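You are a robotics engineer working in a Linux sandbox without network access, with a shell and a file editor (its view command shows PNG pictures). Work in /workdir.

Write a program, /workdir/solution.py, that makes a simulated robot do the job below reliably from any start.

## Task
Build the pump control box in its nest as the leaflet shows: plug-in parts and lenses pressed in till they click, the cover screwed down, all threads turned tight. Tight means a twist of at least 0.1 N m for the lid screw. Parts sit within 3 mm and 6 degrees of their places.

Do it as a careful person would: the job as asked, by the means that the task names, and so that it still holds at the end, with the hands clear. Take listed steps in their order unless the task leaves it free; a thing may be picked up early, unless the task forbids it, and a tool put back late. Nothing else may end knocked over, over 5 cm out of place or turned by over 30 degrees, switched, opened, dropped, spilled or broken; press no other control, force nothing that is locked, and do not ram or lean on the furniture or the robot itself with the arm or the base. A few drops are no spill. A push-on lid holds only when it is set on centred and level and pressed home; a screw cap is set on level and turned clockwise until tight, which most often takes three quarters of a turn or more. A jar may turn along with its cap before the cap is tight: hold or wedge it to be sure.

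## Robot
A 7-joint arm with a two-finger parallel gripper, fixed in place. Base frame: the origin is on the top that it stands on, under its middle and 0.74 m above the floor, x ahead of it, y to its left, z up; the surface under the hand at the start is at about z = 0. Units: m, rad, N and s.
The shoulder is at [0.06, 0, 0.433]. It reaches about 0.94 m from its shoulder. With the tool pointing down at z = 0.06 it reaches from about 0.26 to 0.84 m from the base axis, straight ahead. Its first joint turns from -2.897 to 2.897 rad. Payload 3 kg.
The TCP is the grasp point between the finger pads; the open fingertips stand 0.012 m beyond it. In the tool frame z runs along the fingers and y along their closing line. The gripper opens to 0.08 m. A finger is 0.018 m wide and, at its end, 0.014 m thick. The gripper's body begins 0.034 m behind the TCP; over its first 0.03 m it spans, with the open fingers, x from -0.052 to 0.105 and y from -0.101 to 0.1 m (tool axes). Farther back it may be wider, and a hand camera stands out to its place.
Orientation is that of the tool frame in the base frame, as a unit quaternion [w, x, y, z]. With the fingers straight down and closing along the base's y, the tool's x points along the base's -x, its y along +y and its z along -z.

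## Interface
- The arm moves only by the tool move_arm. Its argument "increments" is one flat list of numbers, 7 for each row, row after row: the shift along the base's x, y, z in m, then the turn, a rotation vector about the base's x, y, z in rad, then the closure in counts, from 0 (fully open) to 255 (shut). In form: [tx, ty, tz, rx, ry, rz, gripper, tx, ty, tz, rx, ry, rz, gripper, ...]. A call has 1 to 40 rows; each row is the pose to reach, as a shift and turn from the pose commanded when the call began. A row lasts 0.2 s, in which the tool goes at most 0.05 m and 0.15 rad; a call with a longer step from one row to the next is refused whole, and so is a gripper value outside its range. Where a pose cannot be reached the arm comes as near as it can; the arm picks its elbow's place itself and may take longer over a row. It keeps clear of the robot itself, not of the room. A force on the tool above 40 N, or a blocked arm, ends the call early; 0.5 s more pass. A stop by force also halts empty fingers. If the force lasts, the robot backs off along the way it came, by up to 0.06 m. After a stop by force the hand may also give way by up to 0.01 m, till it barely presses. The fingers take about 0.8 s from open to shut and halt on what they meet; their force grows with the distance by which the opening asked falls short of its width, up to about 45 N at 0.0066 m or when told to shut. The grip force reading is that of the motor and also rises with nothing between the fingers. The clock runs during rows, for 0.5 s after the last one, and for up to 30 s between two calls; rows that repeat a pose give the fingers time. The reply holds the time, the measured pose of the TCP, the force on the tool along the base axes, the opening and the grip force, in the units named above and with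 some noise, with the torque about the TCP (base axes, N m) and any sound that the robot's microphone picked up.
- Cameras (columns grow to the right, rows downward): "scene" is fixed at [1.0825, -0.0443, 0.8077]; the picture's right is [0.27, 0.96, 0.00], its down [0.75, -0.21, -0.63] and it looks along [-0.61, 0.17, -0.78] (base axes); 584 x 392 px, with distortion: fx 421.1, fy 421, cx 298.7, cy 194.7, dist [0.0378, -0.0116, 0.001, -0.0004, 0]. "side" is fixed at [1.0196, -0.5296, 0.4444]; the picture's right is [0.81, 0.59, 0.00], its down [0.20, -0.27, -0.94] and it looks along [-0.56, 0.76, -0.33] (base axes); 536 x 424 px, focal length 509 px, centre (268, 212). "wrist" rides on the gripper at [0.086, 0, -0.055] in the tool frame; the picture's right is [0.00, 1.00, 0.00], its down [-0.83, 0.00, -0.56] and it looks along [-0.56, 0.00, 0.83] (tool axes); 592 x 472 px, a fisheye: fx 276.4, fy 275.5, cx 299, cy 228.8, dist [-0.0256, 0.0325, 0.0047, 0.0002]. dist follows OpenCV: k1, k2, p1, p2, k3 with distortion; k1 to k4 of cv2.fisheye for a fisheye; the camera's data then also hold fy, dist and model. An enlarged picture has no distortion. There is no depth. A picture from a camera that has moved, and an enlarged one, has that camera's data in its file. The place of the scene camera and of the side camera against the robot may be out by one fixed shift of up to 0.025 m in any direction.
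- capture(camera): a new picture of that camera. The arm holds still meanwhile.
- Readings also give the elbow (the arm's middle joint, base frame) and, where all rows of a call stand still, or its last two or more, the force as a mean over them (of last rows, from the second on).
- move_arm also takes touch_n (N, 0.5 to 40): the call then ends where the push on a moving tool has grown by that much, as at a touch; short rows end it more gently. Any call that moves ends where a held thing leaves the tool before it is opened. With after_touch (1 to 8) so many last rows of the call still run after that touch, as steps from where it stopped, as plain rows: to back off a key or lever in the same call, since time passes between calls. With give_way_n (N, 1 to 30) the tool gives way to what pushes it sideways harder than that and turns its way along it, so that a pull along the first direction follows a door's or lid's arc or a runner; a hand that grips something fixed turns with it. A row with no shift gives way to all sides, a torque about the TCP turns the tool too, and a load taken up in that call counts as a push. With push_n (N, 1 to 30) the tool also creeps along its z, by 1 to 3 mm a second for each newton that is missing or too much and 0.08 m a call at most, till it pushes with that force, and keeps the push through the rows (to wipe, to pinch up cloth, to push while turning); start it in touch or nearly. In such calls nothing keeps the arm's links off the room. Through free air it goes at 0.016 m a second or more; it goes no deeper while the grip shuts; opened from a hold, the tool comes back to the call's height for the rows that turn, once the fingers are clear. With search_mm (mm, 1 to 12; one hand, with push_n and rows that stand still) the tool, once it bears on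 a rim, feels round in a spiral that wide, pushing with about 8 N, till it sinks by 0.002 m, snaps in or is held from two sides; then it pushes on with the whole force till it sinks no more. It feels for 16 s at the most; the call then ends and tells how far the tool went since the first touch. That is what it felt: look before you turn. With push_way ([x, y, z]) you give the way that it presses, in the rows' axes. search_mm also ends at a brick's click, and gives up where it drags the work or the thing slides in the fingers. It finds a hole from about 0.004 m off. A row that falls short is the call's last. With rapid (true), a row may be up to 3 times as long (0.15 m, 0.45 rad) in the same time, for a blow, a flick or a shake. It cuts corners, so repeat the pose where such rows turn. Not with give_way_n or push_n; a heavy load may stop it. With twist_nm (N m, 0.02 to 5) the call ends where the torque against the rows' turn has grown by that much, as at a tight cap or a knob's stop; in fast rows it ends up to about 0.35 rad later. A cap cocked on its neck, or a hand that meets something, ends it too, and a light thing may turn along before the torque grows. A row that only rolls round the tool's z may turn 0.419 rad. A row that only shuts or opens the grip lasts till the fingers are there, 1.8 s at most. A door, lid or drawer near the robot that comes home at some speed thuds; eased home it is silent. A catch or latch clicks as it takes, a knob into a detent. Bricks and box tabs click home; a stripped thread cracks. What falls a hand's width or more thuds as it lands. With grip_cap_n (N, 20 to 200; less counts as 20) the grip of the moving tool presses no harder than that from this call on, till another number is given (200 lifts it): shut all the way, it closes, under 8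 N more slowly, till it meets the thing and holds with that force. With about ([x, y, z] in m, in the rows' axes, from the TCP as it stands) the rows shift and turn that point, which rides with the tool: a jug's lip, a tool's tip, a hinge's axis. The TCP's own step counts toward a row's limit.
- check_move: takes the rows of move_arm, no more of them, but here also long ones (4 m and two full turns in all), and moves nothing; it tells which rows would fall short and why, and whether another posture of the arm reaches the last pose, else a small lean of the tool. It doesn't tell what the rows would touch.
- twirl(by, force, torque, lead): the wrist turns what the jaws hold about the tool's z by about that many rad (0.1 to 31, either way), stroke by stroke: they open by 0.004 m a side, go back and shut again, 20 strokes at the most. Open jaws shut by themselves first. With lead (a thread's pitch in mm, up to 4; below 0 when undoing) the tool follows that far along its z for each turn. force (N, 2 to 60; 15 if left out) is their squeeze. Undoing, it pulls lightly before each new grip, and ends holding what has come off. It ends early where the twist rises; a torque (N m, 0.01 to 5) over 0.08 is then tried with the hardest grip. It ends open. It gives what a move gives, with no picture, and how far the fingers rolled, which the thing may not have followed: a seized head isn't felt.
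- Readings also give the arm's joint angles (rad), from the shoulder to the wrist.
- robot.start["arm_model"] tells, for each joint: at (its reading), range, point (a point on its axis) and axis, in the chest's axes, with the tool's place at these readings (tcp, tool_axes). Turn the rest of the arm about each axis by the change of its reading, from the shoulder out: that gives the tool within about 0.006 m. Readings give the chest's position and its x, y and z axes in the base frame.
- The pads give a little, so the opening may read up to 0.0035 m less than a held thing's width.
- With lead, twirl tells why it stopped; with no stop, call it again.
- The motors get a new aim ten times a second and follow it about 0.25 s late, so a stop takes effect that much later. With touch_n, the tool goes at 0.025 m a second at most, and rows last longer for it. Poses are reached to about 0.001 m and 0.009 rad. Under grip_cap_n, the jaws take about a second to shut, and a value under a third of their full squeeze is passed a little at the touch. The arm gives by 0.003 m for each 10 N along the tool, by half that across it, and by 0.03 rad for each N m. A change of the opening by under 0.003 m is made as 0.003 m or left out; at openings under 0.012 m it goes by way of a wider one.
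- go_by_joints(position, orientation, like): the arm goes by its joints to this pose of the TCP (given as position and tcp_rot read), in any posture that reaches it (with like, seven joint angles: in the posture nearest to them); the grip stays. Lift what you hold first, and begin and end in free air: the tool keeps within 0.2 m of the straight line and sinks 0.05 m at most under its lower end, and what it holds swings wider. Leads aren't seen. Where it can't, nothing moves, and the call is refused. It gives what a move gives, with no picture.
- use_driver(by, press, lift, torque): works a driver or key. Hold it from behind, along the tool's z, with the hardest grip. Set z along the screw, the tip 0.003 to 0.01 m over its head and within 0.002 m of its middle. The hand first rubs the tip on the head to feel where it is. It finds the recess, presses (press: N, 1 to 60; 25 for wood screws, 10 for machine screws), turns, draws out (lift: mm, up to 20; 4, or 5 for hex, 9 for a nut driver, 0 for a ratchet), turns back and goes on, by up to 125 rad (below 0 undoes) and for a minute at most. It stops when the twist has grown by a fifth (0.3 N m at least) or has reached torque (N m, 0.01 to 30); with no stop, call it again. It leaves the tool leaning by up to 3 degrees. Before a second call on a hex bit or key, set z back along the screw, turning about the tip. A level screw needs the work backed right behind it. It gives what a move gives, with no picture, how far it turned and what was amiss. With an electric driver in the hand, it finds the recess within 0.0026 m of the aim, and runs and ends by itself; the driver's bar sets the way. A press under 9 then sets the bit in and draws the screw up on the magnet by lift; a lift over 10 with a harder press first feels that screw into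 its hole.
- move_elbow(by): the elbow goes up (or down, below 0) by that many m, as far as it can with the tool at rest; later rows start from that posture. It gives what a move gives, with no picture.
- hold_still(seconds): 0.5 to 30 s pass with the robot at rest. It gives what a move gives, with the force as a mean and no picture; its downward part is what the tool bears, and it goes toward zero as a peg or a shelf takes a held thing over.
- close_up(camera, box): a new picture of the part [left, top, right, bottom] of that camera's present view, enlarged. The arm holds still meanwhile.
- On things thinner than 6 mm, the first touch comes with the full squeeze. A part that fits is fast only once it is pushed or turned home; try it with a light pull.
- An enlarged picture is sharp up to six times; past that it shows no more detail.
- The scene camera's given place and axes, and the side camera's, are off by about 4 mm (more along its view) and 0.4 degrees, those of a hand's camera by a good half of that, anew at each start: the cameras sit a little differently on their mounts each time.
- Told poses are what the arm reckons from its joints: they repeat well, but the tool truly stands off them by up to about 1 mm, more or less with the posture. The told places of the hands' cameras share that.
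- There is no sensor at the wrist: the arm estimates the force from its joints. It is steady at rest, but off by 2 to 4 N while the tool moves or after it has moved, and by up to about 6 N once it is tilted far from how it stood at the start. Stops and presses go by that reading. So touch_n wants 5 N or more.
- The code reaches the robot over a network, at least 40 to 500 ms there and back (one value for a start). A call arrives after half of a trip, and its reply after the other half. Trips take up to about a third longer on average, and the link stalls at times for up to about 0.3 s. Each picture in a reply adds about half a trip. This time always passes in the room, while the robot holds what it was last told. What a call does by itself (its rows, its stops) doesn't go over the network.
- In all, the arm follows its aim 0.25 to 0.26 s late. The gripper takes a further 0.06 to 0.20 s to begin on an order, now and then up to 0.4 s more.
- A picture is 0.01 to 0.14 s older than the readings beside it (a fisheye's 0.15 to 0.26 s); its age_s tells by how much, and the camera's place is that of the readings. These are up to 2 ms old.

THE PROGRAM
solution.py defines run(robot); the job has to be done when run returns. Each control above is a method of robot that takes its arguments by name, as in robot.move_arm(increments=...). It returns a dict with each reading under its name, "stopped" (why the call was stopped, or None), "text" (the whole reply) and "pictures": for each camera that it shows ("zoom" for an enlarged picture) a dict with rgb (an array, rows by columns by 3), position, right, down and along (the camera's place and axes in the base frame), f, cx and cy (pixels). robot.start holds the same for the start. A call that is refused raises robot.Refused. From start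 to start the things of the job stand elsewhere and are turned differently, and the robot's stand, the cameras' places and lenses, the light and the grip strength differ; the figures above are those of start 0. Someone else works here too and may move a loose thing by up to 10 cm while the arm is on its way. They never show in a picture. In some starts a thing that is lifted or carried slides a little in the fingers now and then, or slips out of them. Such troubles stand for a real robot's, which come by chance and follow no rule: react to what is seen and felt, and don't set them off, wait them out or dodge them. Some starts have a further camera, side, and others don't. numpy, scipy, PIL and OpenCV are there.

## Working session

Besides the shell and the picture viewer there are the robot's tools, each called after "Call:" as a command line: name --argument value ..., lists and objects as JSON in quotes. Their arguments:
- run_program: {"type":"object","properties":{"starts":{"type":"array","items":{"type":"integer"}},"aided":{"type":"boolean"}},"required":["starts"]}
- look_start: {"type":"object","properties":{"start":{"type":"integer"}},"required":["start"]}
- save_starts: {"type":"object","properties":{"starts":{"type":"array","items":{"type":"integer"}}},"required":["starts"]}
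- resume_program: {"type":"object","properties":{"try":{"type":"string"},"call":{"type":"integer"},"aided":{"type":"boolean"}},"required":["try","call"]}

Start 0 reads:
t: 0.0
position: [0.5063, 0.2389, 0.2583]
tcp_rot: [0.0, 0.0, 1.0, 0.0]
contact_force: [0.0, 0.0, 0.0]
ft_torque: [0.0, 0.0, 0.0]
finger_gap: 0.08
grasp_force: 0.1
joint angles: [0.483, 0.155, 0.009, 2.375, -0.002, 0.611, 0.492]
elbow: [0.175, 0.0611, 0.732]
chest position: [-0.0001, 0.0, 0.4329]
chest axes: [[1.0, 0.0, 0.0], [0.0, 1.0, 0.0], [0.0, 0.0, 1.0]]
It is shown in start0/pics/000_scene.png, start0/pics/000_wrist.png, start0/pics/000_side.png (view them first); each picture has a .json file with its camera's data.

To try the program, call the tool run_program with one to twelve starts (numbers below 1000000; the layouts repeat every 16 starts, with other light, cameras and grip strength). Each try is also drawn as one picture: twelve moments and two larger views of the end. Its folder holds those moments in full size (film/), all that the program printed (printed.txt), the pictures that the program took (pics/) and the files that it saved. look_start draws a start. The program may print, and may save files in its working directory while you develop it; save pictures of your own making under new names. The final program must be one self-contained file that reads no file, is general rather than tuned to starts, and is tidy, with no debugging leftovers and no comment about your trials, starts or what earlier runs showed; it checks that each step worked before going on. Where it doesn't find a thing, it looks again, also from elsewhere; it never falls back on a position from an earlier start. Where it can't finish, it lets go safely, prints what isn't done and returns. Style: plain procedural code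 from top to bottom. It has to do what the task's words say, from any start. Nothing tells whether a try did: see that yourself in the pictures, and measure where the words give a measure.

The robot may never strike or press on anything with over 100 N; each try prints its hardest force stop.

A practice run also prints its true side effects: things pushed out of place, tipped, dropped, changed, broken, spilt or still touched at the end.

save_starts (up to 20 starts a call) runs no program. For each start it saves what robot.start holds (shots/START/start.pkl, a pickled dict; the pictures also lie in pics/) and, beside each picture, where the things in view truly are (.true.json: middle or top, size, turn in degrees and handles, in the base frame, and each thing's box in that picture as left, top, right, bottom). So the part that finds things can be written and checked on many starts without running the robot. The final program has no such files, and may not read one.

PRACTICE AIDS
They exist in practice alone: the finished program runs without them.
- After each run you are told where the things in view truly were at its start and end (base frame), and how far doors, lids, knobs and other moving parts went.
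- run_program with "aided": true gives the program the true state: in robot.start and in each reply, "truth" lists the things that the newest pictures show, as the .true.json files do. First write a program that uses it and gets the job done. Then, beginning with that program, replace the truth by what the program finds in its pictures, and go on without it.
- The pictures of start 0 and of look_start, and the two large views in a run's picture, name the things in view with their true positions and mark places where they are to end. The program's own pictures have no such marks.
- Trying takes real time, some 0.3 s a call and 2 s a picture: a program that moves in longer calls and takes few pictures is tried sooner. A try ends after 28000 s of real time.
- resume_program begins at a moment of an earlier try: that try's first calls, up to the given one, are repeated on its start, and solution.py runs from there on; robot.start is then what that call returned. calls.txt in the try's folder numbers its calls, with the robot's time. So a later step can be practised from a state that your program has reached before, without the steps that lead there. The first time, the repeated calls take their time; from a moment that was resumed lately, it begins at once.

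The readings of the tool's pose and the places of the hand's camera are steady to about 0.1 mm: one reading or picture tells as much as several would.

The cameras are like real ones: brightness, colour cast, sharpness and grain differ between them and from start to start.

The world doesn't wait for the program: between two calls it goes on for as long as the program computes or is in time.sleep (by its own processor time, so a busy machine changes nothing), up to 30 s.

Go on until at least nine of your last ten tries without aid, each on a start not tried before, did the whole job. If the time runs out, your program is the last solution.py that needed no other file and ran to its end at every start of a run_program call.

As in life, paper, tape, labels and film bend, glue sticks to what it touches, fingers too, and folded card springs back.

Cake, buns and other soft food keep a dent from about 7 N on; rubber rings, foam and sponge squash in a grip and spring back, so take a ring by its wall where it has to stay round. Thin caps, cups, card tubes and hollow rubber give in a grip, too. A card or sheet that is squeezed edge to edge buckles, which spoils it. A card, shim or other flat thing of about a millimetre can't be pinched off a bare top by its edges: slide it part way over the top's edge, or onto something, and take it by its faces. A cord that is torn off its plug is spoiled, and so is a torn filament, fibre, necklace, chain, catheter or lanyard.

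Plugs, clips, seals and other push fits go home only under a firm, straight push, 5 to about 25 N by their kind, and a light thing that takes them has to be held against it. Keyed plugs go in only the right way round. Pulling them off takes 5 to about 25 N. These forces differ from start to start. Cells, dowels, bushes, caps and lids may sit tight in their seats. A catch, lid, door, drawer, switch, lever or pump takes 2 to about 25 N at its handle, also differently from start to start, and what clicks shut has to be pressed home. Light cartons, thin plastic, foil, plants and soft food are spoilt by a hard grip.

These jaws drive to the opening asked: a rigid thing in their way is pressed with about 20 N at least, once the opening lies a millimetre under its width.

```bash
cd /workdir; ls -laR . | head -50; cat start0/pics/*.json; nproc; free -g; python3 -c "import cv2, numpy, scipy; print(cv2.__version__, numpy.__version__, scipy.__version__)"
```

```text
.:
total 16
drwxr-xr-x  4 agent agent 4096 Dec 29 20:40 .
drwxr-xr-x 22 root  root  4096 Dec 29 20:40 ..
drwxr-xr-x  2 agent agent 4096 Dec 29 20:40 pics
drwxr-xr-x  3 agent agent 4096 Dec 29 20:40 start0

./pics:
total 8
drwxr-xr-x 2 agent agent 4096 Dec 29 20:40 .
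drwxr-xr-x 4 agent agent 4096 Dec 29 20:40 ..

./start0:
total 12
drwxr-xr-x 3 agent agent 4096 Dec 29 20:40 .
drwxr-xr-x 4 agent agent 4096 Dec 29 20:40 ..
drwxr-xr-x 2 agent agent 4096 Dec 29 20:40 pics

./start0/pics:
total 1156
drwxr-xr-x 2 agent agent   4096 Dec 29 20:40 .
drwxr-xr-x 3 agent agent   4096 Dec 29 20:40 ..
-rw-r--r-- 1 agent agent    274 Jan  1  1970 000_scene.json
-rw-r--r-- 1 agent agent 386826 Jan  1  1970 000_scene.png
-rw-r--r-- 1 agent agent    195 Jan  1  1970 000_side.json
-rw-r--r-- 1 agent agent 357824 Jan  1  1970 000_side.png
-rw-r--r-- 1 agent agent    272 Jan  1  1970 000_wrist.json
-rw-r--r-- 1 agent agent 413180 Jan  1  1970 000_wrist.png
{"position": [1.0825, -0.0443, 0.8077], "right": [0.266, 0.964, 0.0], "down": [0.7482, -0.2065, -0.6305], "along": [-0.6078, 0.1677, -0.7762], "f": 421.1, "cx": 298.7, "cy": 194.7, "fy": 421.0, "dist": [0.0378, -0.0116, 0.001, -0.0004, 0], "model": "radial", "age_s": 0.027}{"position": [1.0196, -0.5296, 0.4444], "right": [0.8061, 0.5918, 0.0], "down": [0.1972, -0.2686, -0.9428], "along": [-0.558, 0.76, -0.3333], "f": 509.0, "cx": 268.0, "cy": 212.0, "age_s": 0.047}{"position": [0.4213, 0.2389, 0.3134], "right": [-0.0015, 1.0, -0.0002], "down": [0.8269, 0.0014, 0.5624], "along": [0.5624, 0.0007, -0.8269], "f": 276.4, "cx": 299.0, "cy": 228.8, "fy": 275.5, "dist": [-0.0256, 0.0325, 0.0047, 0.0002], "model": "fisheye", "age_s": 0.167}2
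               total        used        free      shared  buff/cache   available
Mem:               3           0           3           0           0           3
Swap:              0           0           0
4.12.0 2.3.5 1.16.1
```

View /workdir/start0/pics/000_scene.png

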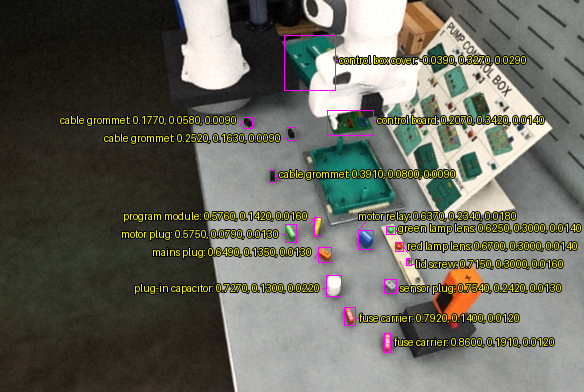

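View /workdir/start0/pics/000_wrist.png

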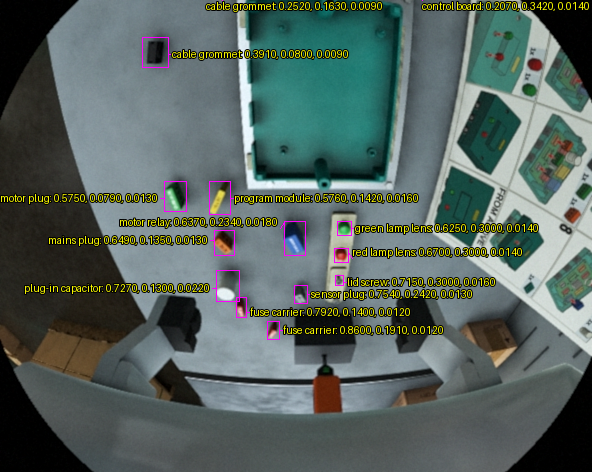

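View /workdir/start0/pics/000_side.png

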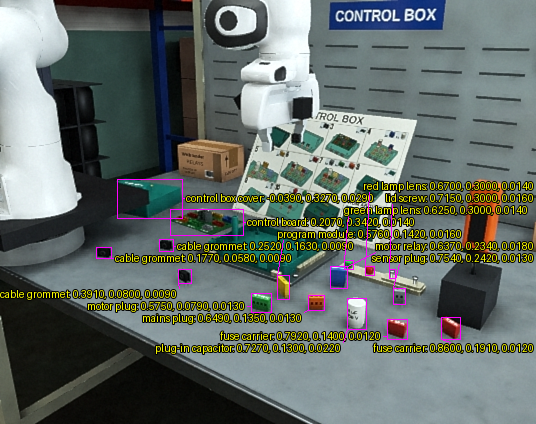

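Call:
save_starts --starts '[0,1,2,3,4,5,6,7,8,9,10,11,12,13,14,15]'

```text
shots/0: start.pkl, pics/000_scene.true.json, pics/000_wrist.true.json, pics/000_side.true.json
shots/1: start.pkl, pics/000_scene.true.json, pics/000_wrist.true.json, pics/000_side.true.json
shots/2: start.pkl, pics/000_scene.true.json, pics/000_wrist.true.json, pics/000_side.true.json
shots/3: start.pkl, pics/000_scene.true.json, pics/000_wrist.true.json, pics/000_side.true.json
shots/4: start.pkl, pics/000_scene.true.json, pics/000_wrist.true.json, pics/000_side.true.json
shots/5: start.pkl, pics/000_scene.true.json, pics/000_wrist.true.json, pics/000_side.true.json
shots/6: start.pkl, pics/000_scene.true.json, pics/000_wrist.true.json, pics/000_side.true.json
shots/7: start.pkl, pics/000_scene.true.json, pics/000_wrist.true.json, pics/000_side.true.json
shots/8: start.pkl, pics/000_scene.true.json, pics/000_wrist.true.json, pics/000_side.true.json
shots/9: start.pkl, pics/000_scene.true.json, pics/000_wrist.true.json, pics/000_side.true.json
shots/10: start.pkl, pics/000_scene.true.json, pics/000_wrist.true.json, pics/000_side.true.json
shots/11: start.pkl, pics/000_scene.true.json, pics/000_wrist.true.json, pics/000_side.true.json
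shots/12: start.pkl, pics/000_scene.true.json, pics/000_wrist.true.json, pics/000_side.true.json
shots/13: start.pkl, pics/000_scene.true.json, pics/000_wrist.true.json, pics/000_side.true.json
shots/14: start.pkl, pics/000_scene.true.json, pics/000_wrist.true.json, pics/000_side.true.json
shots/15: start.pkl, pics/000_scene.true.json, pics/000_wrist.true.json, pics/000_side.true.json
```

```bash
cd /workdir; ls shots/0 shots/0/pics; cat shots/0/pics/000_scene.true.json; echo; python3 -c "
import pickle
d=pickle.load(open('shots/0/start.pkl','rb'))
for k,v in d.items():
    if k=='pictures':
        for c,p in v.items():
            print(c,{a:(b.shape if hasattr(b,'shape') else b) for a,b in p.items()})
    else: print(k,v)
"
```

```text
shots/0:
pics
start.pkl

shots/0/pics:
000_scene.json
000_scene.png
000_scene.true.json
000_side.json
000_side.png
000_side.true.json
000_wrist.json
000_wrist.png
000_wrist.true.json
{"time_s": 0.0, "things": [{"name": "cable grommet", "centre": [0.391, 0.08, 0.009], "size": [0.026, 0.011, 0.018], "yaw": -12.0, "tilt": 0, "foot_top_z": [0.0, 0.018], "box": [269, 170, 275, 182]}, {"name": "cable grommet", "centre": [0.252, 0.163, 0.009], "size": [0.026, 0.011, 0.018], "yaw": 11.0, "tilt": 0, "foot_top_z": [0.0, 0.018], "box": [287, 127, 295, 140]}, {"name": "cable grommet", "centre": [0.177, 0.058, 0.009], "size": [0.026, 0.011, 0.018], "yaw": 27.0, "tilt": 0, "foot_top_z": [0.0, 0.018], "box": [243, 117, 252, 128]}, {"name": "control board", "centre": [0.207, 0.342, 0.014], "size": [0.15, 0.114, 0.028], "yaw": -4.0, "tilt": 0, "foot_top_z": [0.0, 0.028], "box": [327, 110, 373, 135]}, {"name": "control box cover", "centre": [-0.039, 0.327, 0.029], "size": [0.2, 0.152, 0.058], "yaw": 10.0, "tilt": 0, "foot_top_z": [0.0, 0.058], "box": [284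, 35, 335, 90]}, {"name": "mains plug", "centre": [0.649, 0.135, 0.013], "size": [0.026, 0.012, 0.025], "yaw": 36.0, "tilt": 0, "foot_top_z": [0.0, 0.025], "box": [318, 247, 331, 262]}, {"name": "motor plug", "centre": [0.575, 0.079, 0.013], "size": [0.033, 0.012, 0.025], "yaw": 10.0, "tilt": 0, "foot_top_z": [0.0, 0.025], "box": [285, 224, 296, 242]}, {"name": "sensor plug", "centre": [0.754, 0.242, 0.013], "size": [0.019, 0.012, 0.025], "yaw": 25.0, "tilt": 0, "foot_top_z": [0.0, 0.025], "box": [384, 279, 396, 293]}, {"name": "fuse carrier", "centre": [0.792, 0.14, 0.012], "size": [0.028, 0.01, 0.024], "yaw": 3.0, "tilt": 0, "foot_top_z": [0.0, 0.024], "box": [344, 307, 355, 325]}, {"name": "fuse carrier", "centre": [0.86, 0.191, 0.012], "size": [0.028, 0.01, 0.024], "yaw": -24.0, "tilt": 0, "foot_top_z": [0.0, 0.024], "box": [384, 333, 390, 352]}, {"name": "motor relay", "centre": [0.637, 0.234, 0.018], "size": [0.029, 0.017, 0.036], "yaw": 24.0, "tilt": 0, "foot_top_z": [0.0, 0.036], "box": [358, 230, 373, 249]}, {"name": "program module", "centre": [0.576, 0.142, 0.016], "size": [0.035, 0.008, 0.032], "yaw": -30.0, "tilt": 0, "foot_top_z": [0.0, 0.032], "box": [314, 217, 321, 236]}, {"name": "plug-in capacitor", "centre": [0.727, 0.13, 0.022], "size": [0.028, 0.028, 0.043], "yaw": -1.0, "tilt": 0, "foot_top_z": [0.0, 0.043], "box": [326, 275, 341, 296]}, {"name": "green lamp lens", "centre": [0.625, 0.3, 0.014], "size": [0.017, 0.017, 0.02], "yaw": 0.0, "tilt": 0, "foot_top_z": [0.004, 0.024], "box": [386, 226, 395, 234]}, {"name": "red lamp lens", "centre": [0.67, 0.3, 0.014], "size": [0.017, 0.017, 0.02], "yaw": 0.0, "tilt": 0, "foot_top_z": [0.004, 0.024], "box": [395, 242, 403, 251]}, {"name": "lid screw", "centre": [0.715, 0.3, 0.016], "size": [0.011, 0.011, 0.024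], "yaw": 0.0, "tilt": 0, "foot_top_z": [0.004, 0.028], "box": [406, 258, 411, 265]}]}
stopped None
text t: 0.0
position: [0.5063, 0.2389, 0.2583]
tcp_rot: [0.0, 0.0, 1.0, 0.0]
contact_force: [0.0, 0.0, 0.0]
ft_torque: [0.0, 0.0, 0.0]
finger_gap: 0.08
grasp_force: 0.1
joint angles: [0.483, 0.155, 0.009, 2.375, -0.002, 0.611, 0.492]
elbow: [0.175, 0.0611, 0.732]
chest position: [-0.0001, 0.0, 0.4329]
chest axes: [[1.0, 0.0, 0.0], [0.0, 1.0, 0.0], [0.0, 0.0, 1.0]]
t 0.0
position [0.5063, 0.2389, 0.2583]
tcp_rot [0.0, 0.0, 1.0, 0.0]
contact_force [0.0, 0.0, 0.0]
ft_torque [0.0, 0.0, 0.0]
finger_gap 0.08
grasp_force 0.1
joint angles [0.483, 0.155, 0.009, 2.375, -0.002, 0.611, 0.492]
elbow [0.175, 0.0611, 0.732]
chest position [-0.0001, 0.0, 0.4329]
chest axes [[1.0, 0.0, 0.0], [0.0, 1.0, 0.0], [0.0, 0.0, 1.0]]
scene {'position': (3,), 'right': (3,), 'down': (3,), 'along': (3,), 'f': 421.1, 'cx': 298.7, 'cy': 194.7, 'fy': 421.0, 'dist': (5,), 'model': 'radial', 'age_s': 0.027, 'rgb': (392, 584, 3)}
wrist {'position': (3,), 'right': (3,), 'down': (3,), 'along': (3,), 'f': 276.4, 'cx': 299.0, 'cy': 228.8, 'fy': 275.5, 'dist': (4,), 'model': 'fisheye', 'age_s': 0.167, 'rgb': (472, 592, 3)}
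side {'position': (3,), 'right': (3,), 'down': (3,), 'along': (3,), 'f': 509.0, 'cx': 268.0, 'cy': 212.0, 'age_s': 0.047, 'rgb': (424, 536, 3)}
arm_model {'at': [0.48311, 0.15551, 0.00803, 2.37557, -0.00209, 0.61052, 0.49236], 'range': [[-2.86234, 2.86234], [-1.72788, 1.72788], [-2.86234, 2.86234], [0.10472, 3.03687], [-2.86234, 2.86234], [-0.57596, 3.12414], [-3.64774, 2.07694]], 'point': [[0.06, 0.0, 0.0], [0.06, 0.0, 0.0], [0.1033, 0.0227, 0.3122], [0.1752, 0.0612, 0.2995], [0.4288, 0.1971, 0.0322], [0.4288, 0.1971, 0.0322], [0.5064, 0.2388, -0.0748]], 'axis': [[0.0, 0.0, 1.0], [-0.4645, 0.8856, 0.0], [0.1371, 0.0719, 0.9879], [-0.4715, 0.8819, 0.0012], [0.5052, 0.2712, -0.8193], [-0.473, 0.8811, 0.0], [0.0001, 0.0001, -1.0]], 'slides': [False, False, False, False, False, False, False], 'tcp': [0.5064, 0.2388, -0.1748], 'tool_axes': [[-1.0, -0.0003, -0.0001], [-0.0003, 1.0, 0.0001], [0.0001, 0.0001, -1.0]]}
```

```bash
cd /workdir; python3 -c "
import pickle, numpy as np, cv2
for cam in ['scene','side','wrist']:
  ims=[]
  for s in range(16):
    d=pickle.load(open(f'shots/{s}/start.pkl','rb'))
    p=d['pictures'][cam]
    im=cv2.resize(p['rgb'][:,:,::-1],(500,380))
    cv2.putText(im,str(s),(5,25),0,0.8,(0,255,255),2)
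    ims.append(im)
    print(s,cam,p['rgb'].shape,p['position'],p['f'],p.get('model'),p.get('dist'), d['position'] if cam=='wrist' else '', d['tcp_rot'] if cam=='wrist' else '')
  m=np.vstack([np.hstack(ims[i*4:i*4+4]) for i in range(4)])
  cv2.imwrite(f'pics/all_{cam}.png',m)
"
python3 -c "
import json
for s in range(16):
    d={}
    for cam in ['scene','wrist','side']:
        for t in json.load(open(f'shots/{s}/pics/000_{cam}.true.json'))['things']:
            d[(t['name'],tuple(t['centre']))]=t
    print('---',s)
    for t in d.values(): print('  ',t['name'],t['centre'],t['size'],t['yaw'],t['tilt'])
" > all_truth.txt; head -90 all_truth.txt
```

```text
0 scene (392, 584, 3) [ 1.0825 -0.0443  0.8077] 421.1 radial [ 0.0378 -0.0116  0.001  -0.0004  0.    ]  
1 scene (392, 584, 3) [ 0.52   -1.1196  0.9967] 523.1 radial [ 0.0378 -0.0116  0.001  -0.0004  0.    ]  
2 scene (392, 584, 3) [ 1.0321 -0.2875  0.705 ] 428.0 radial [ 0.0378 -0.0116  0.001  -0.0004  0.    ]  
3 scene (392, 584, 3) [ 1.5309 -0.149   0.8767] 523.1 radial [ 0.0378 -0.0116  0.001  -0.0004  0.    ]  
4 scene (392, 584, 3) [ 1.1349 -0.497   0.9687] 523.1 radial [ 0.0378 -0.0116  0.001  -0.0004  0.    ]  
5 scene (392, 584, 3) [1.1423 0.1287 0.9035] 392.7 radial [ 0.0378 -0.0116  0.001  -0.0004  0.    ]  
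6 scene (392, 584, 3) [ 1.0973 -0.0038  0.7934] 390.2 radial [ 0.0378 -0.0116  0.001  -0.0004  0.    ]  
7 scene (392, 584, 3) [ 1.109  -0.0118  0.7027] 391.8 radial [ 0.0378 -0.0116  0.001  -0.0004  0.    ]  
8 scene (392, 584, 3) [ 0.5346 -0.9987  1.113 ] 523.1 radial [ 0.0378 -0.0116  0.001  -0.0004  0.    ]  
9 scene (392, 584, 3) [ 1.0925 -0.1751  0.7701] 417.7 radial [ 0.0378 -0.0116  0.001  -0.0004  0.    ]  
10 scene (392, 584, 3) [1.135  0.2029 0.916 ] 409.6 radial [ 0.0378 -0.0116  0.001  -0.0004  0.    ]  
11 scene (392, 584, 3) [0.8946 0.6555 0.8201] 435.8 radial [ 0.0378 -0.0116  0.001  -0.0004  0.    ]  
12 scene (392, 584, 3) [ 1.1588 -0.3198  1.1142] 523.1 radial [ 0.0378 -0.0116  0.001  -0.0004  0.    ]  
13 scene (392, 584, 3) [ 1.1331 -0.3243  0.6725] 489.2 radial [ 0.0378 -0.0116  0.001  -0.0004  0.    ]  
14 scene (392, 584, 3) [ 0.1598 -0.8231  0.8537] 523.1 radial [ 0.0378 -0.0116  0.001  -0.0004  0.    ]  
15 scene (392, 584, 3) [ 0.6779 -0.7921  0.7959] 386.1 radial [ 0.0378 -0.0116  0.001  -0.0004  0.    ]  
0 side (424, 536, 3) [ 1.0196 -0.5296  0.4444] 509.0 None None  
1 side (424, 536, 3) [ 0.6202 -1.3744  0.3797] 582.5 None None  
2 side (424, 536, 3) [ 1.1376 -0.8724  0.381 ] 582.5 None None  
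3 side (424, 536, 3) [ 1.1854 -0.4137  0.4498] 582.5 None None  
4 side (424, 536, 3) [ 1.0102 -0.4764  0.37  ] 541.3 None None  
5 side (424, 536, 3) [ 1.3248 -0.1907  0.4482] 570.6 None None  
6 side (424, 536, 3) [ 1.3149 -0.6717  0.5569] 582.5 None None  
7 side (424, 536, 3) [ 1.2585 -0.6486  0.5525] 582.5 None None  
8 side (424, 536, 3) [ 0.6576 -0.9889  0.4034] 461.0 None None  
9 side (424, 536, 3) [1.1206 0.7391 0.5471] 478.8 None None  
10 side (424, 536, 3) [ 1.5543 -0.3419  0.7249] 582.5 None None  
11 side (424, 536, 3) [ 1.192  -0.1911  0.4495] 499.0 None None  
12 side (424, 536, 3) [ 1.2027 -0.3001  0.3253] 557.7 None None  
13 side (424, 536, 3) [1.3833 0.1506 0.3731] 553.1 None None  
14 side (424, 536, 3) [ 0.6568 -1.0048  0.371 ] 515.6 None None  
15 side (424, 536, 3) [ 0.3559 -1.422   0.4132] 582.5 None None  
0 wrist (472, 592, 3) [0.4213 0.2389 0.3134] 276.4 fisheye [-0.0256  0.0325  0.0047  0.0002] [0.5063, 0.2389, 0.2583] [0.0, 0.0, 1.0, 0.0]
1 wrist (472, 592, 3) [ 0.3452 -0.1573  0.3856] 276.4 fisheye [-0.0256  0.0325  0.0047  0.0002] [0.4306, -0.1569, 0.3303] [-0.001, 0.002, 1.0, 0.001]
2 wrist (472, 592, 3) [ 0.3656 -0.1768  0.3241] 276.4 fisheye [-0.0256  0.0325  0.0047  0.0002] [0.4521, -0.1766, 0.2687] [0.0, 0.0, 1.0, 0.0]
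3 wrist (472, 592, 3) [0.3979 0.2824 0.3335] 276.4 fisheye [-0.0256  0.0325  0.0047  0.0002] [0.483, 0.2831, 0.2782] [0.0, -0.001, 1.0, -0.001]
4 wrist (472, 592, 3) [0.402  0.2736 0.3133] 276.4 fisheye [-0.0256  0.0325  0.0047  0.0002] [0.4881, 0.2741, 0.2582] [0.0, 0.001, 1.0, 0.0]
5 wrist (472, 592, 3) [0.2164 0.4359 0.325 ] 276.4 fisheye [-0.0256  0.0325  0.0047  0.0002] [0.3013, 0.436, 0.2692] [-0.001, 0.001, 1.0, 0.001]
6 wrist (472, 592, 3) [0.372  0.037  0.3526] 276.4 fisheye [-0.0256  0.0325  0.0047  0.0002] [0.4581, 0.037, 0.2976] [0.0, 0.0, 1.0, 0.0]
7 wrist (472, 592, 3) [0.392  0.0861 0.3406] 276.4 fisheye [-0.0256  0.0325  0.0047  0.0002] [0.4772, 0.0868, 0.285] [-0.001, 0.002, 1.0, 0.0]
8 wrist (472, 592, 3) [0.3658 0.0054 0.4075] 276.4 fisheye [-0.0256  0.0325  0.0047  0.0002] [0.4507, 0.0057, 0.3525] [-0.001, 0.0, 1.0, 0.0]
9 wrist (472, 592, 3) [0.3714 0.0356 0.3539] 276.4 fisheye [-0.0256  0.0325  0.0047  0.0002] [0.4572, 0.0348, 0.2984] [0.0, 0.0, 1.0, 0.0]
10 wrist (472, 592, 3) [0.3992 0.0137 0.3832] 276.4 fisheye [-0.0256  0.0325  0.0047  0.0002] [0.4851, 0.0142, 0.328] [0.0, 0.0, 1.0, 0.0]
11 wrist (472, 592, 3) [0.466  0.0915 0.3162] 276.4 fisheye [-0.0256  0.0325  0.0047  0.0002] [0.5524, 0.0912, 0.2611] [0.0, 0.0, 1.0, 0.0]
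12 wrist (472, 592, 3) [ 0.383  -0.1247  0.3531] 276.4 fisheye [-0.0256  0.0325  0.0047  0.0002] [0.4686, -0.1254, 0.2976] [0.0, 0.0, 1.0, 0.0]
13 wrist (472, 592, 3) [ 0.3941 -0.0655  0.3878] 276.4 fisheye [-0.0256  0.0325  0.0047  0.0002] [0.4806, -0.0652, 0.3324] [0.0, 0.0, 1.0, 0.0]
14 wrist (472, 592, 3) [ 0.3826 -0.1272  0.3799] 276.4 fisheye [-0.0256  0.0325  0.0047  0.0002] [0.4678, -0.1267, 0.3247] [-0.001, 0.0, 1.0, 0.0]
15 wrist (472, 592, 3) [ 0.2419 -0.4428  0.3538] 276.4 fisheye [-0.0256  0.0325  0.0047  0.0002] [0.3274, -0.444, 0.2982] [0.0, 0.001, 1.0, 0.001]
--- 0
   cable grommet [0.391, 0.08, 0.009] [0.026, 0.011, 0.018] -12.0 0
   cable grommet [0.252, 0.163, 0.009] [0.026, 0.011, 0.018] 11.0 0
   cable grommet [0.177, 0.058, 0.009] [0.026, 0.011, 0.018] 27.0 0
   control board [0.207, 0.342, 0.014] [0.15, 0.114, 0.028] -4.0 0
   control box cover [-0.039, 0.327, 0.029] [0.2, 0.152, 0.058] 10.0 0
   mains plug [0.649, 0.135, 0.013] [0.026, 0.012, 0.025] 36.0 0
   motor plug [0.575, 0.079, 0.013] [0.033, 0.012, 0.025] 10.0 0
   sensor plug [0.754, 0.242, 0.013] [0.019, 0.012, 0.025] 25.0 0
   fuse carrier [0.792, 0.14, 0.012] [0.028, 0.01, 0.024] 3.0 0
   fuse carrier [0.86, 0.191, 0.012] [0.028, 0.01, 0.024] -24.0 0
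   motor relay [0.637, 0.234, 0.018] [0.029, 0.017, 0.036] 24.0 0
   program module [0.576, 0.142, 0.016] [0.035, 0.008, 0.032] -30.0 0
   plug-in capacitor [0.727, 0.13, 0.022] [0.028, 0.028, 0.043] -1.0 0
   green lamp lens [0.625, 0.3, 0.014] [0.017, 0.017, 0.02] 0.0 0
   red lamp lens [0.67, 0.3, 0.014] [0.017, 0.017, 0.02] 0.0 0
   lid screw [0.715, 0.3, 0.016] [0.011, 0.011, 0.024] 0.0 0
--- 1
   cable grommet [0.322, -0.048, 0.009] [0.026, 0.011, 0.018] -58.0 0
   cable grommet [0.276, -0.046, 0.009] [0.026, 0.011, 0.018] -36.0 0
   cable grommet [0.291, 0.029, 0.009] [0.026, 0.011, 0.018] -1.0 0
   control board [0.383, 0.078, 0.014] [0.15, 0.114, 0.028] -39.0 0
   control box cover [0.245, 0.284, 0.029] [0.2, 0.152, 0.058] -37.0 0
   mains plug [0.609, -0.278, 0.013] [0.026, 0.012, 0.025] -3.0 0
   motor plug [0.448, -0.347, 0.013] [0.033, 0.012, 0.025] -40.0 0
   sensor plug [0.597, -0.476, 0.013] [0.019, 0.012, 0.025] -50.0 0
   fuse carrier [0.561, -0.494, 0.012] [0.028, 0.01, 0.024] -87.0 0
   fuse carrier [0.709, -0.452, 0.012] [0.028, 0.01, 0.024] -59.0 0
   motor relay [0.438, -0.283, 0.018] [0.029, 0.017, 0.036] -38.0 0
   program module [0.5, -0.336, 0.016] [0.035, 0.008, 0.032] -25.0 0
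   plug-in capacitor [0.732, -0.244, 0.022] [0.028, 0.028, 0.043] -75.0 0
   green lamp lens [0.654, -0.23, 0.014] [0.017, 0.017, 0.02] -45.0 0
   red lamp lens [0.686, -0.262, 0.014] [0.017, 0.017, 0.02] -45.0 0
   lid screw [0.718, -0.293, 0.016] [0.011, 0.011, 0.024] -45.0 0
--- 2
   cable grommet [0.401, 0.135, 0.009] [0.026, 0.011, 0.018] -35.0 0
   cable grommet [0.255, 0.172, 0.009] [0.026, 0.011, 0.018] 11.0 0
   cable grommet [0.191, 0.127, 0.009] [0.026, 0.011, 0.018] -12.0 0
   control board [0.232, 0.275, 0.014] [0.15, 0.114, 0.028] 0.0 0
   control box cover [0.008, 0.404, 0.029] [0.2, 0.152, 0.058] 12.0 0
   mains plug [0.611, 0.164, 0.013] [0.026, 0.012, 0.025] -24.0 0
   motor plug [0.668, 0.192, 0.013] [0.033, 0.012, 0.025] 26.0 0
   sensor plug [0.628, 0.05, 0.013] [0.019, 0.012, 0.025] -16.0 0
   fuse carrier [0.684, 0.123, 0.012] [0.028, 0.01, 0.024] 16.0 0
   fuse carrier [0.844, 0.099, 0.012] [0.028, 0.01, 0.024] 18.0 0
   motor relay [0.607, 0.252, 0.018] [0.029, 0.017, 0.036] -11.0 0
   program module [0.614, 0.124, 0.016] [0.035, 0.008, 0.032] 9.0 0
   plug-in capacitor [0.76, 0.23, 0.022] [0.028, 0.028, 0.043] -16.0 0
   green lamp lens [0.625, 0.3, 0.014] [0.017, 0.017, 0.02] 0.0 0
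   red lamp lens [0.67, 0.3, 0.014] [0.017, 0.017, 0.02] 0.0 0
   lid screw [0.715, 0.3, 0.016] [0.011, 0.011, 0.024] 0.0 0
--- 3
   cable grommet [0.331, 0.12, 0.009] [0.026, 0.011, 0.018] -1.0 0
   cable grommet [0.262, 0.087, 0.009] [0.026, 0.011, 0.018] -30.0 0
   cable grommet [0.222, 0.139, 0.009] [0.026, 0.011, 0.018] -12.0 0
   control board [0.212, 0.284, 0.014] [0.15, 0.114, 0.028] -11.0 0
   control box cover [-0.023, 0.39, 0.029] [0.2, 0.152, 0.058] 24.0 0
   mains plug [0.648, 0.156, 0.013] [0.026, 0.012, 0.025] -4.0 0
   motor plug [0.624, 0.107, 0.013] [0.033, 0.012, 0.025] -19.0 0
   sensor plug [0.751, 0.213, 0.013] [0.019, 0.012, 0.025] 6.0 0
   fuse carrier [0.724, 0.13, 0.012] [0.028, 0.01, 0.024] -35.0 0
   fuse carrier [0.851, 0.092, 0.012] [0.028, 0.01, 0.024] 39.0 0
   motor relay [0.628, 0.258, 0.018] [0.029, 0.017, 0.036] -24.0 0
   program module [0.699, 0.247, 0.016] [0.035, 0.008, 0.032] 33.0 0
   plug-in capacitor [0.782, 0.128, 0.022] [0.028, 0.028, 0.043] -25.0 0
   green lamp lens [0.625, 0.3, 0.014] [0.017, 0.017, 0.02] 0.0 0
   red lamp lens [0.67, 0.3, 0.014] [0.017, 0.017, 0.02] 0.0 0
   lid screw [0.715, 0.3, 0.016] [0.011, 0.011, 0.024] 0.0 0
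--- 4
   cable grommet [0.383, 0.137, 0.009] [0.026, 0.011, 0.018] -7.0 0
   cable grommet [0.233, 0.204, 0.009] [0.026, 0.011, 0.018] 1.0 0
   cable grommet [0.171, 0.149, 0.009] [0.026, 0.011, 0.018] -26.0 0
   control board [0.213, 0.302, 0.014] [0.15, 0.114, 0.028] 0.0 0
   control box cover [-0.033, 0.328, 0.029] [0.2, 0.152, 0.058] -39.0 0
   mains plug [0.607, 0.259, 0.013] [0.026, 0.012, 0.025] 16.0 0
   motor plug [0.573, 0.069, 0.013] [0.033, 0.012, 0.025] -8.0 0
   sensor plug [0.752, 0.187, 0.013] [0.019, 0.012, 0.025] -44.0 0
   fuse carrier [0.681, 0.197, 0.012] [0.028, 0.01, 0.024] -10.0 0
   fuse carrier [0.825, 0.125, 0.012] [0.028, 0.01, 0.024] -4.0 0
   motor relay [0.657, 0.346, 0.018] [0.029, 0.017, 0.036] -21.0 0
   program module [0.727, 0.328, 0.016] [0.035, 0.008, 0.032] -6.0 0
   plug-in capacitor [0.657, 0.119, 0.022] [0.028, 0.028, 0.043] -16.0 0
   green lamp lens [0.625, 0.3, 0.014] [0.017, 0.017, 0.02] 0.0 0
   red lamp lens [0.67, 0.3, 0.014] [0.017, 0.017, 0.02] 0.0 0
   lid screw [0.715, 0.3, 0.016] [0.011, 0.011, 0.024] 0.0 0
--- 5
   cable grommet [0.355, 0.112, 0.009] [0.026, 0.011, 0.018] -39.0 0
   cable grommet [0.215, 0.258, 0.009] [0.026, 0.011, 0.018] 2.0 0
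   cable grommet [0.238, 0.21, 0.009] [0.026, 0.011, 0.018] 13.0 0
   control board [0.227, 0.343, 0.014] [0.15, 0.114, 0.028] 2.0 0
```

View /workdir/pics/all_scene.png

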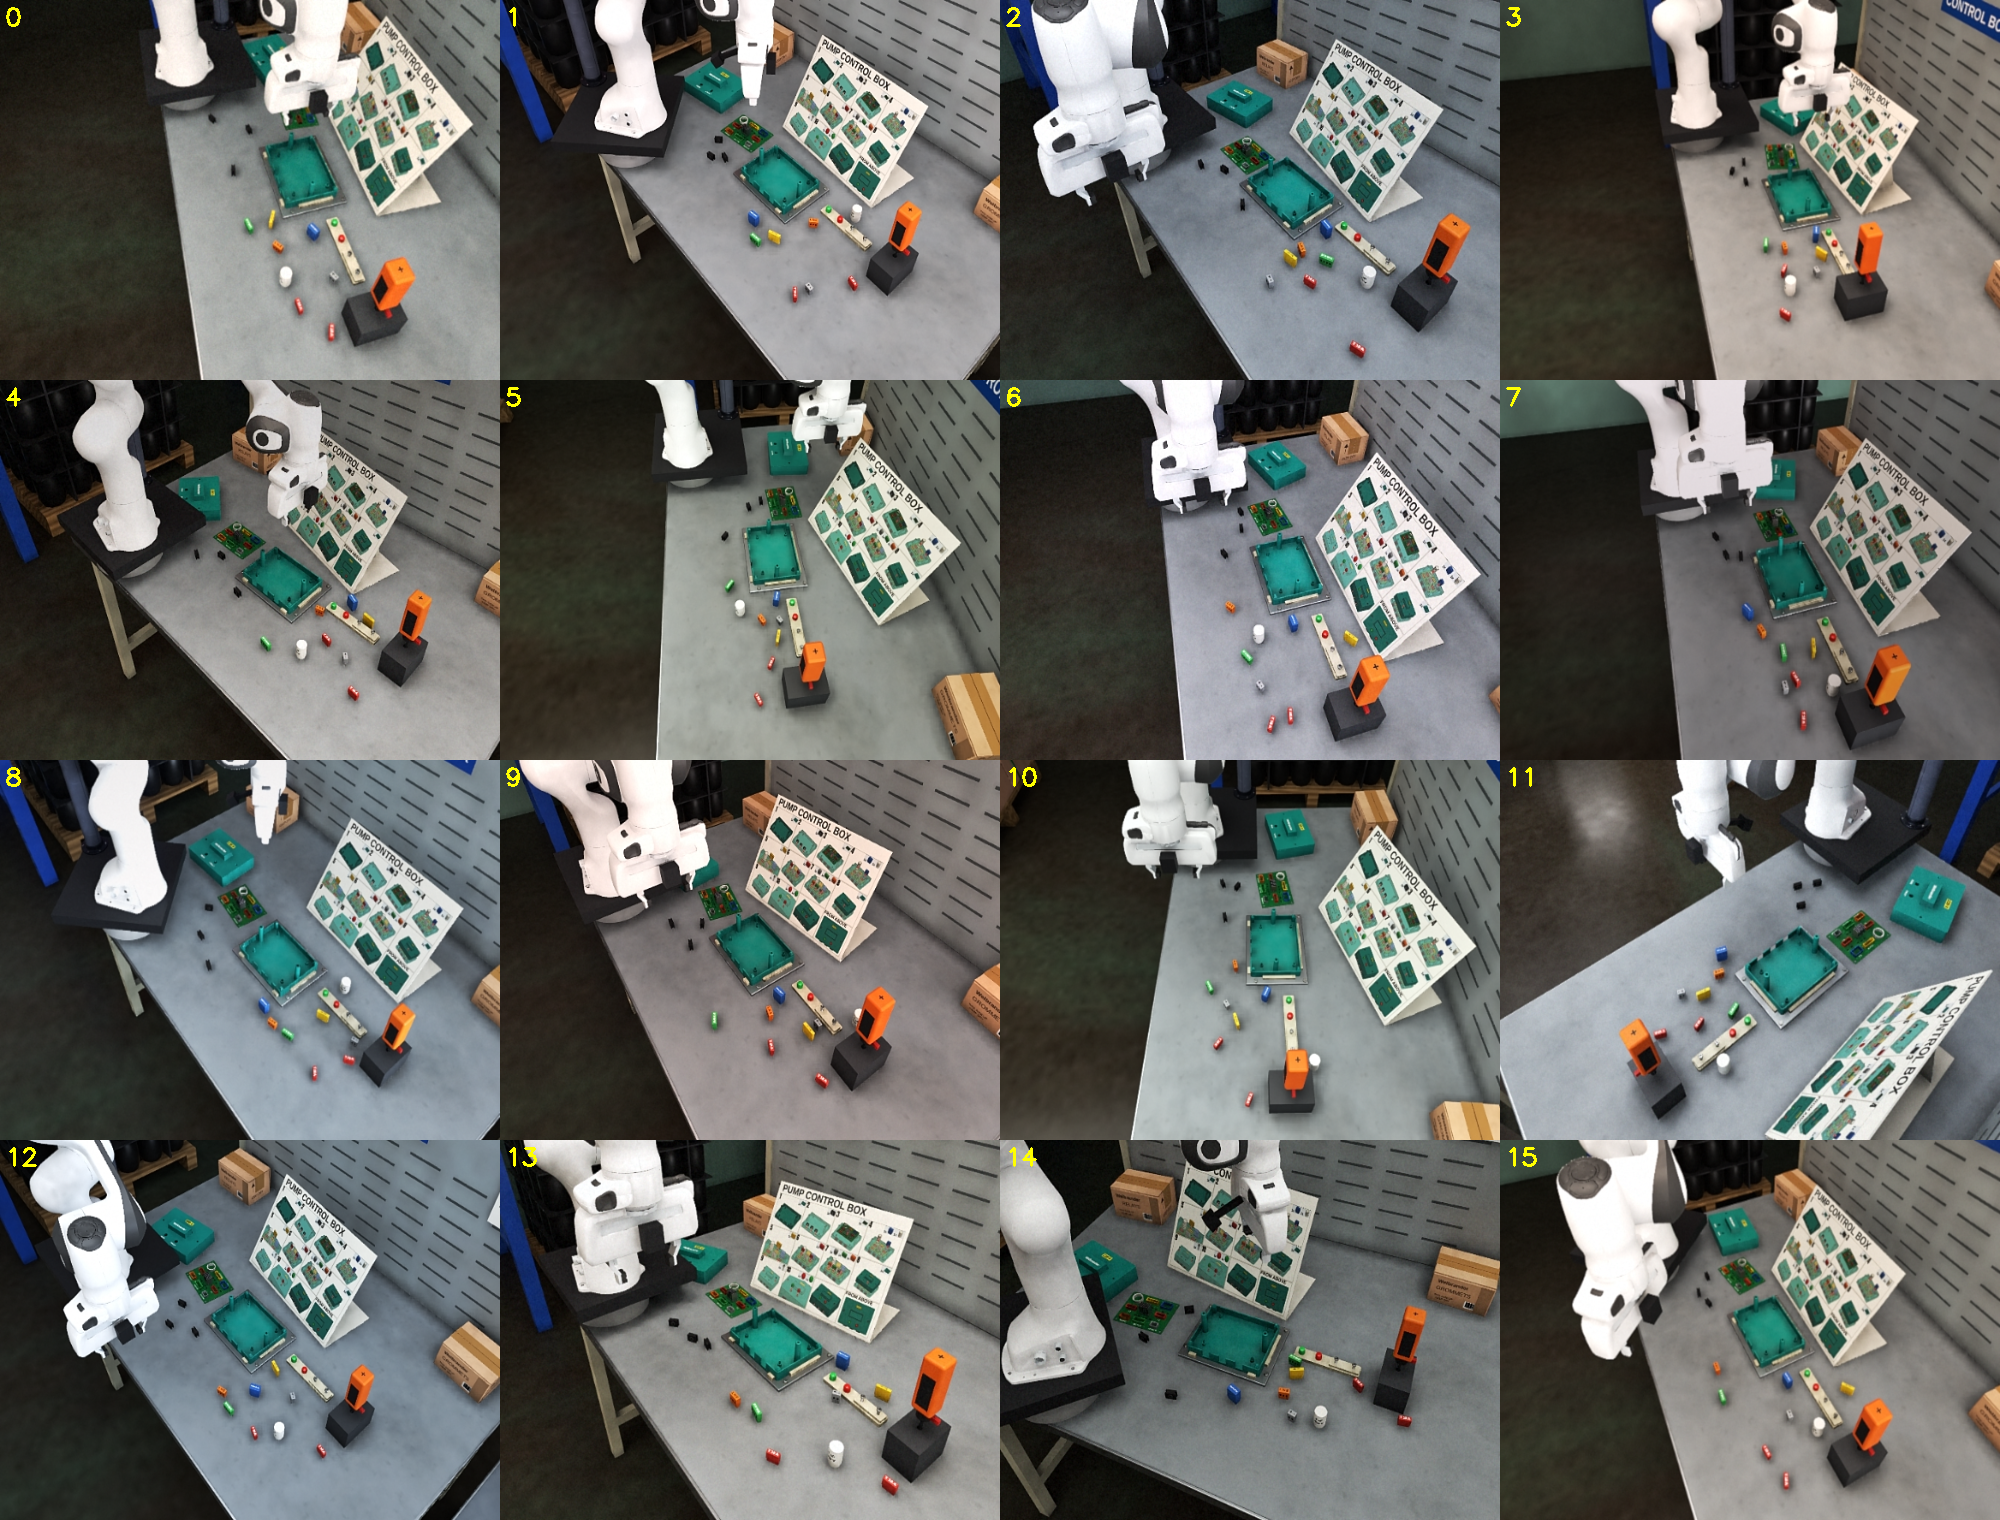

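```bash
cd /workdir; grep -E "^---|board|cover|lens|screw|driver|nest|base" all_truth.txt | awk '{print}' | cut -c1-110
cat > solution.py <<'EOF'
import numpy as np, cv2, pickle
def save(name, r, cam='zoom'):
    p = r['pictures'][cam]
    cv2.imwrite(name+'.png', p['rgb'][:,:,::-1])
    print(name, {k:(v.shape if k=='rgb' else v) for k,v in p.items()})
def run(robot):
    print(robot.start.get('truth'))
    r = robot.close_up(camera='scene', box=[320,20,520,220])
    print(r['text'])
    save('leaf', r)
    for i,(x,y) in enumerate([(330,35),(400,55),(325,100),(400,120),(360,150),(430,80)]):
        r = robot.close_up(camera='scene', box=[x,y,x+100,y+80])
        save(f'leaf{i}', r)
    r = robot.capture(camera='side')
    r = robot.capture(camera='wrist')
    print(r['text'])
EOF
```

```text
--- 0
   control board [0.207, 0.342, 0.014] [0.15, 0.114, 0.028] -4.0 0
   control box cover [-0.039, 0.327, 0.029] [0.2, 0.152, 0.058] 10.0 0
   green lamp lens [0.625, 0.3, 0.014] [0.017, 0.017, 0.02] 0.0 0
   red lamp lens [0.67, 0.3, 0.014] [0.017, 0.017, 0.02] 0.0 0
   lid screw [0.715, 0.3, 0.016] [0.011, 0.011, 0.024] 0.0 0
--- 1
   control board [0.383, 0.078, 0.014] [0.15, 0.114, 0.028] -39.0 0
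   control box cover [0.245, 0.284, 0.029] [0.2, 0.152, 0.058] -37.0 0
   green lamp lens [0.654, -0.23, 0.014] [0.017, 0.017, 0.02] -45.0 0
   red lamp lens [0.686, -0.262, 0.014] [0.017, 0.017, 0.02] -45.0 0
   lid screw [0.718, -0.293, 0.016] [0.011, 0.011, 0.024] -45.0 0
--- 2
   control board [0.232, 0.275, 0.014] [0.15, 0.114, 0.028] 0.0 0
   control box cover [0.008, 0.404, 0.029] [0.2, 0.152, 0.058] 12.0 0
   green lamp lens [0.625, 0.3, 0.014] [0.017, 0.017, 0.02] 0.0 0
   red lamp lens [0.67, 0.3, 0.014] [0.017, 0.017, 0.02] 0.0 0
   lid screw [0.715, 0.3, 0.016] [0.011, 0.011, 0.024] 0.0 0
--- 3
   control board [0.212, 0.284, 0.014] [0.15, 0.114, 0.028] -11.0 0
   control box cover [-0.023, 0.39, 0.029] [0.2, 0.152, 0.058] 24.0 0
   green lamp lens [0.625, 0.3, 0.014] [0.017, 0.017, 0.02] 0.0 0
   red lamp lens [0.67, 0.3, 0.014] [0.017, 0.017, 0.02] 0.0 0
   lid screw [0.715, 0.3, 0.016] [0.011, 0.011, 0.024] 0.0 0
--- 4
   control board [0.213, 0.302, 0.014] [0.15, 0.114, 0.028] 0.0 0
   control box cover [-0.033, 0.328, 0.029] [0.2, 0.152, 0.058] -39.0 0
   green lamp lens [0.625, 0.3, 0.014] [0.017, 0.017, 0.02] 0.0 0
   red lamp lens [0.67, 0.3, 0.014] [0.017, 0.017, 0.02] 0.0 0
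   lid screw [0.715, 0.3, 0.016] [0.011, 0.011, 0.024] 0.0 0
--- 5
   control board [0.227, 0.343, 0.014] [0.15, 0.114, 0.028] 2.0 0
   control box cover [-0.011, 0.399, 0.029] [0.2, 0.152, 0.058] -5.0 0
   green lamp lens [0.625, 0.3, 0.014] [0.017, 0.017, 0.02] 0.0 0
   red lamp lens [0.67, 0.3, 0.014] [0.017, 0.017, 0.02] 0.0 0
   lid screw [0.715, 0.3, 0.016] [0.011, 0.011, 0.024] 0.0 0
--- 6
   control board [0.209, 0.278, 0.014] [0.15, 0.114, 0.028] 8.0 0
   control box cover [-0.031, 0.375, 0.029] [0.2, 0.152, 0.058] 18.0 0
   green lamp lens [0.625, 0.3, 0.014] [0.017, 0.017, 0.02] -3.0 0
   red lamp lens [0.67, 0.3, 0.014] [0.017, 0.017, 0.02] 0.0 0
   lid screw [0.715, 0.3, 0.016] [0.011, 0.011, 0.024] 0.0 0
--- 7
   control board [0.214, 0.299, 0.014] [0.15, 0.114, 0.028] 2.0 0
   control box cover [-0.01, 0.375, 0.029] [0.2, 0.152, 0.058] -21.0 0
   green lamp lens [0.625, 0.3, 0.014] [0.017, 0.017, 0.02] 0.0 0
   red lamp lens [0.67, 0.3, 0.014] [0.017, 0.017, 0.02] 0.0 0
   lid screw [0.715, 0.3, 0.016] [0.011, 0.011, 0.024] 0.0 0
--- 8
   control board [0.364, 0.073, 0.014] [0.15, 0.114, 0.028] -52.0 0
   control box cover [0.261, 0.265, 0.029] [0.2, 0.152, 0.058] -41.0 0
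   green lamp lens [0.654, -0.23, 0.014] [0.017, 0.017, 0.02] -45.0 0
   red lamp lens [0.686, -0.261, 0.014] [0.017, 0.017, 0.02] -45.0 0
   lid screw [0.718, -0.293, 0.016] [0.011, 0.011, 0.024] -45.0 0
--- 9
   control board [0.201, 0.287, 0.014] [0.15, 0.114, 0.028] -12.0 0
   control box cover [-0.012, 0.269, 0.029] [0.2, 0.152, 0.058] 7.0 0
   green lamp lens [0.625, 0.3, 0.014] [0.017, 0.017, 0.02] 0.0 0
   red lamp lens [0.67, 0.3, 0.014] [0.017, 0.017, 0.02] 0.0 0
   lid screw [0.715, 0.3, 0.016] [0.011, 0.011, 0.024] 0.0 0
--- 10
   control board [0.212, 0.276, 0.014] [0.15, 0.114, 0.028] 8.0 0
   control box cover [-0.038, 0.345, 0.029] [0.2, 0.152, 0.058] 11.0 0
   green lamp lens [0.625, 0.3, 0.014] [0.017, 0.017, 0.02] 0.0 0
   red lamp lens [0.67, 0.3, 0.014] [0.017, 0.017, 0.02] 0.0 0
   lid screw [0.715, 0.3, 0.016] [0.011, 0.011, 0.024] 0.0 0
--- 11
   control board [0.222, 0.303, 0.014] [0.15, 0.114, 0.028] -1.0 0
   control box cover [-0.008, 0.364, 0.029] [0.2, 0.152, 0.058] 18.0 0
   green lamp lens [0.625, 0.3, 0.014] [0.017, 0.017, 0.02] 0.0 0
   red lamp lens [0.67, 0.3, 0.014] [0.017, 0.017, 0.02] 0.0 0
   lid screw [0.715, 0.3, 0.016] [0.011, 0.011, 0.024] 0.0 0
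--- 12
   control board [0.212, 0.284, 0.014] [0.15, 0.114, 0.028] -9.0 0
   control box cover [-0.009, 0.318, 0.029] [0.2, 0.152, 0.058] 12.0 0
   green lamp lens [0.625, 0.3, 0.014] [0.017, 0.017, 0.02] 0.0 0
   red lamp lens [0.671, 0.3, 0.014] [0.017, 0.017, 0.02] 1.0 0
   lid screw [0.715, 0.3, 0.016] [0.011, 0.011, 0.024] 0.0 0
--- 13
   control board [0.203, 0.305, 0.014] [0.15, 0.114, 0.028] -2.0 0
   control box cover [-0.039, 0.303, 0.029] [0.2, 0.152, 0.058] 26.0 0
   green lamp lens [0.625, 0.3, 0.014] [0.017, 0.017, 0.02] 0.0 0
   red lamp lens [0.67, 0.3, 0.014] [0.017, 0.017, 0.02] 0.0 0
   lid screw [0.715, 0.3, 0.016] [0.011, 0.011, 0.024] 0.0 0
--- 14
   control board [0.245, 0.14, 0.014] [0.15, 0.114, 0.028] -43.0 0
   control box cover [0.137, 0.33, 0.029] [0.2, 0.152, 0.058] -60.0 0
   green lamp lens [0.583, -0.159, 0.014] [0.017, 0.017, 0.02] -45.0 0
   red lamp lens [0.615, -0.191, 0.014] [0.017, 0.017, 0.02] -45.0 0
   lid screw [0.647, -0.222, 0.016] [0.011, 0.011, 0.024] -45.0 0
--- 15
   control board [0.338, 0.077, 0.014] [0.15, 0.114, 0.028] -36.0 0
   control box cover [0.23, 0.266, 0.029] [0.2, 0.152, 0.058] -50.0 0
   green lamp lens [0.654, -0.23, 0.014] [0.017, 0.017, 0.02] -45.0 0
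   red lamp lens [0.686, -0.261, 0.014] [0.017, 0.017, 0.02] -45.0 0
   lid screw [0.718, -0.293, 0.016] [0.011, 0.011, 0.024] -45.0 0
```

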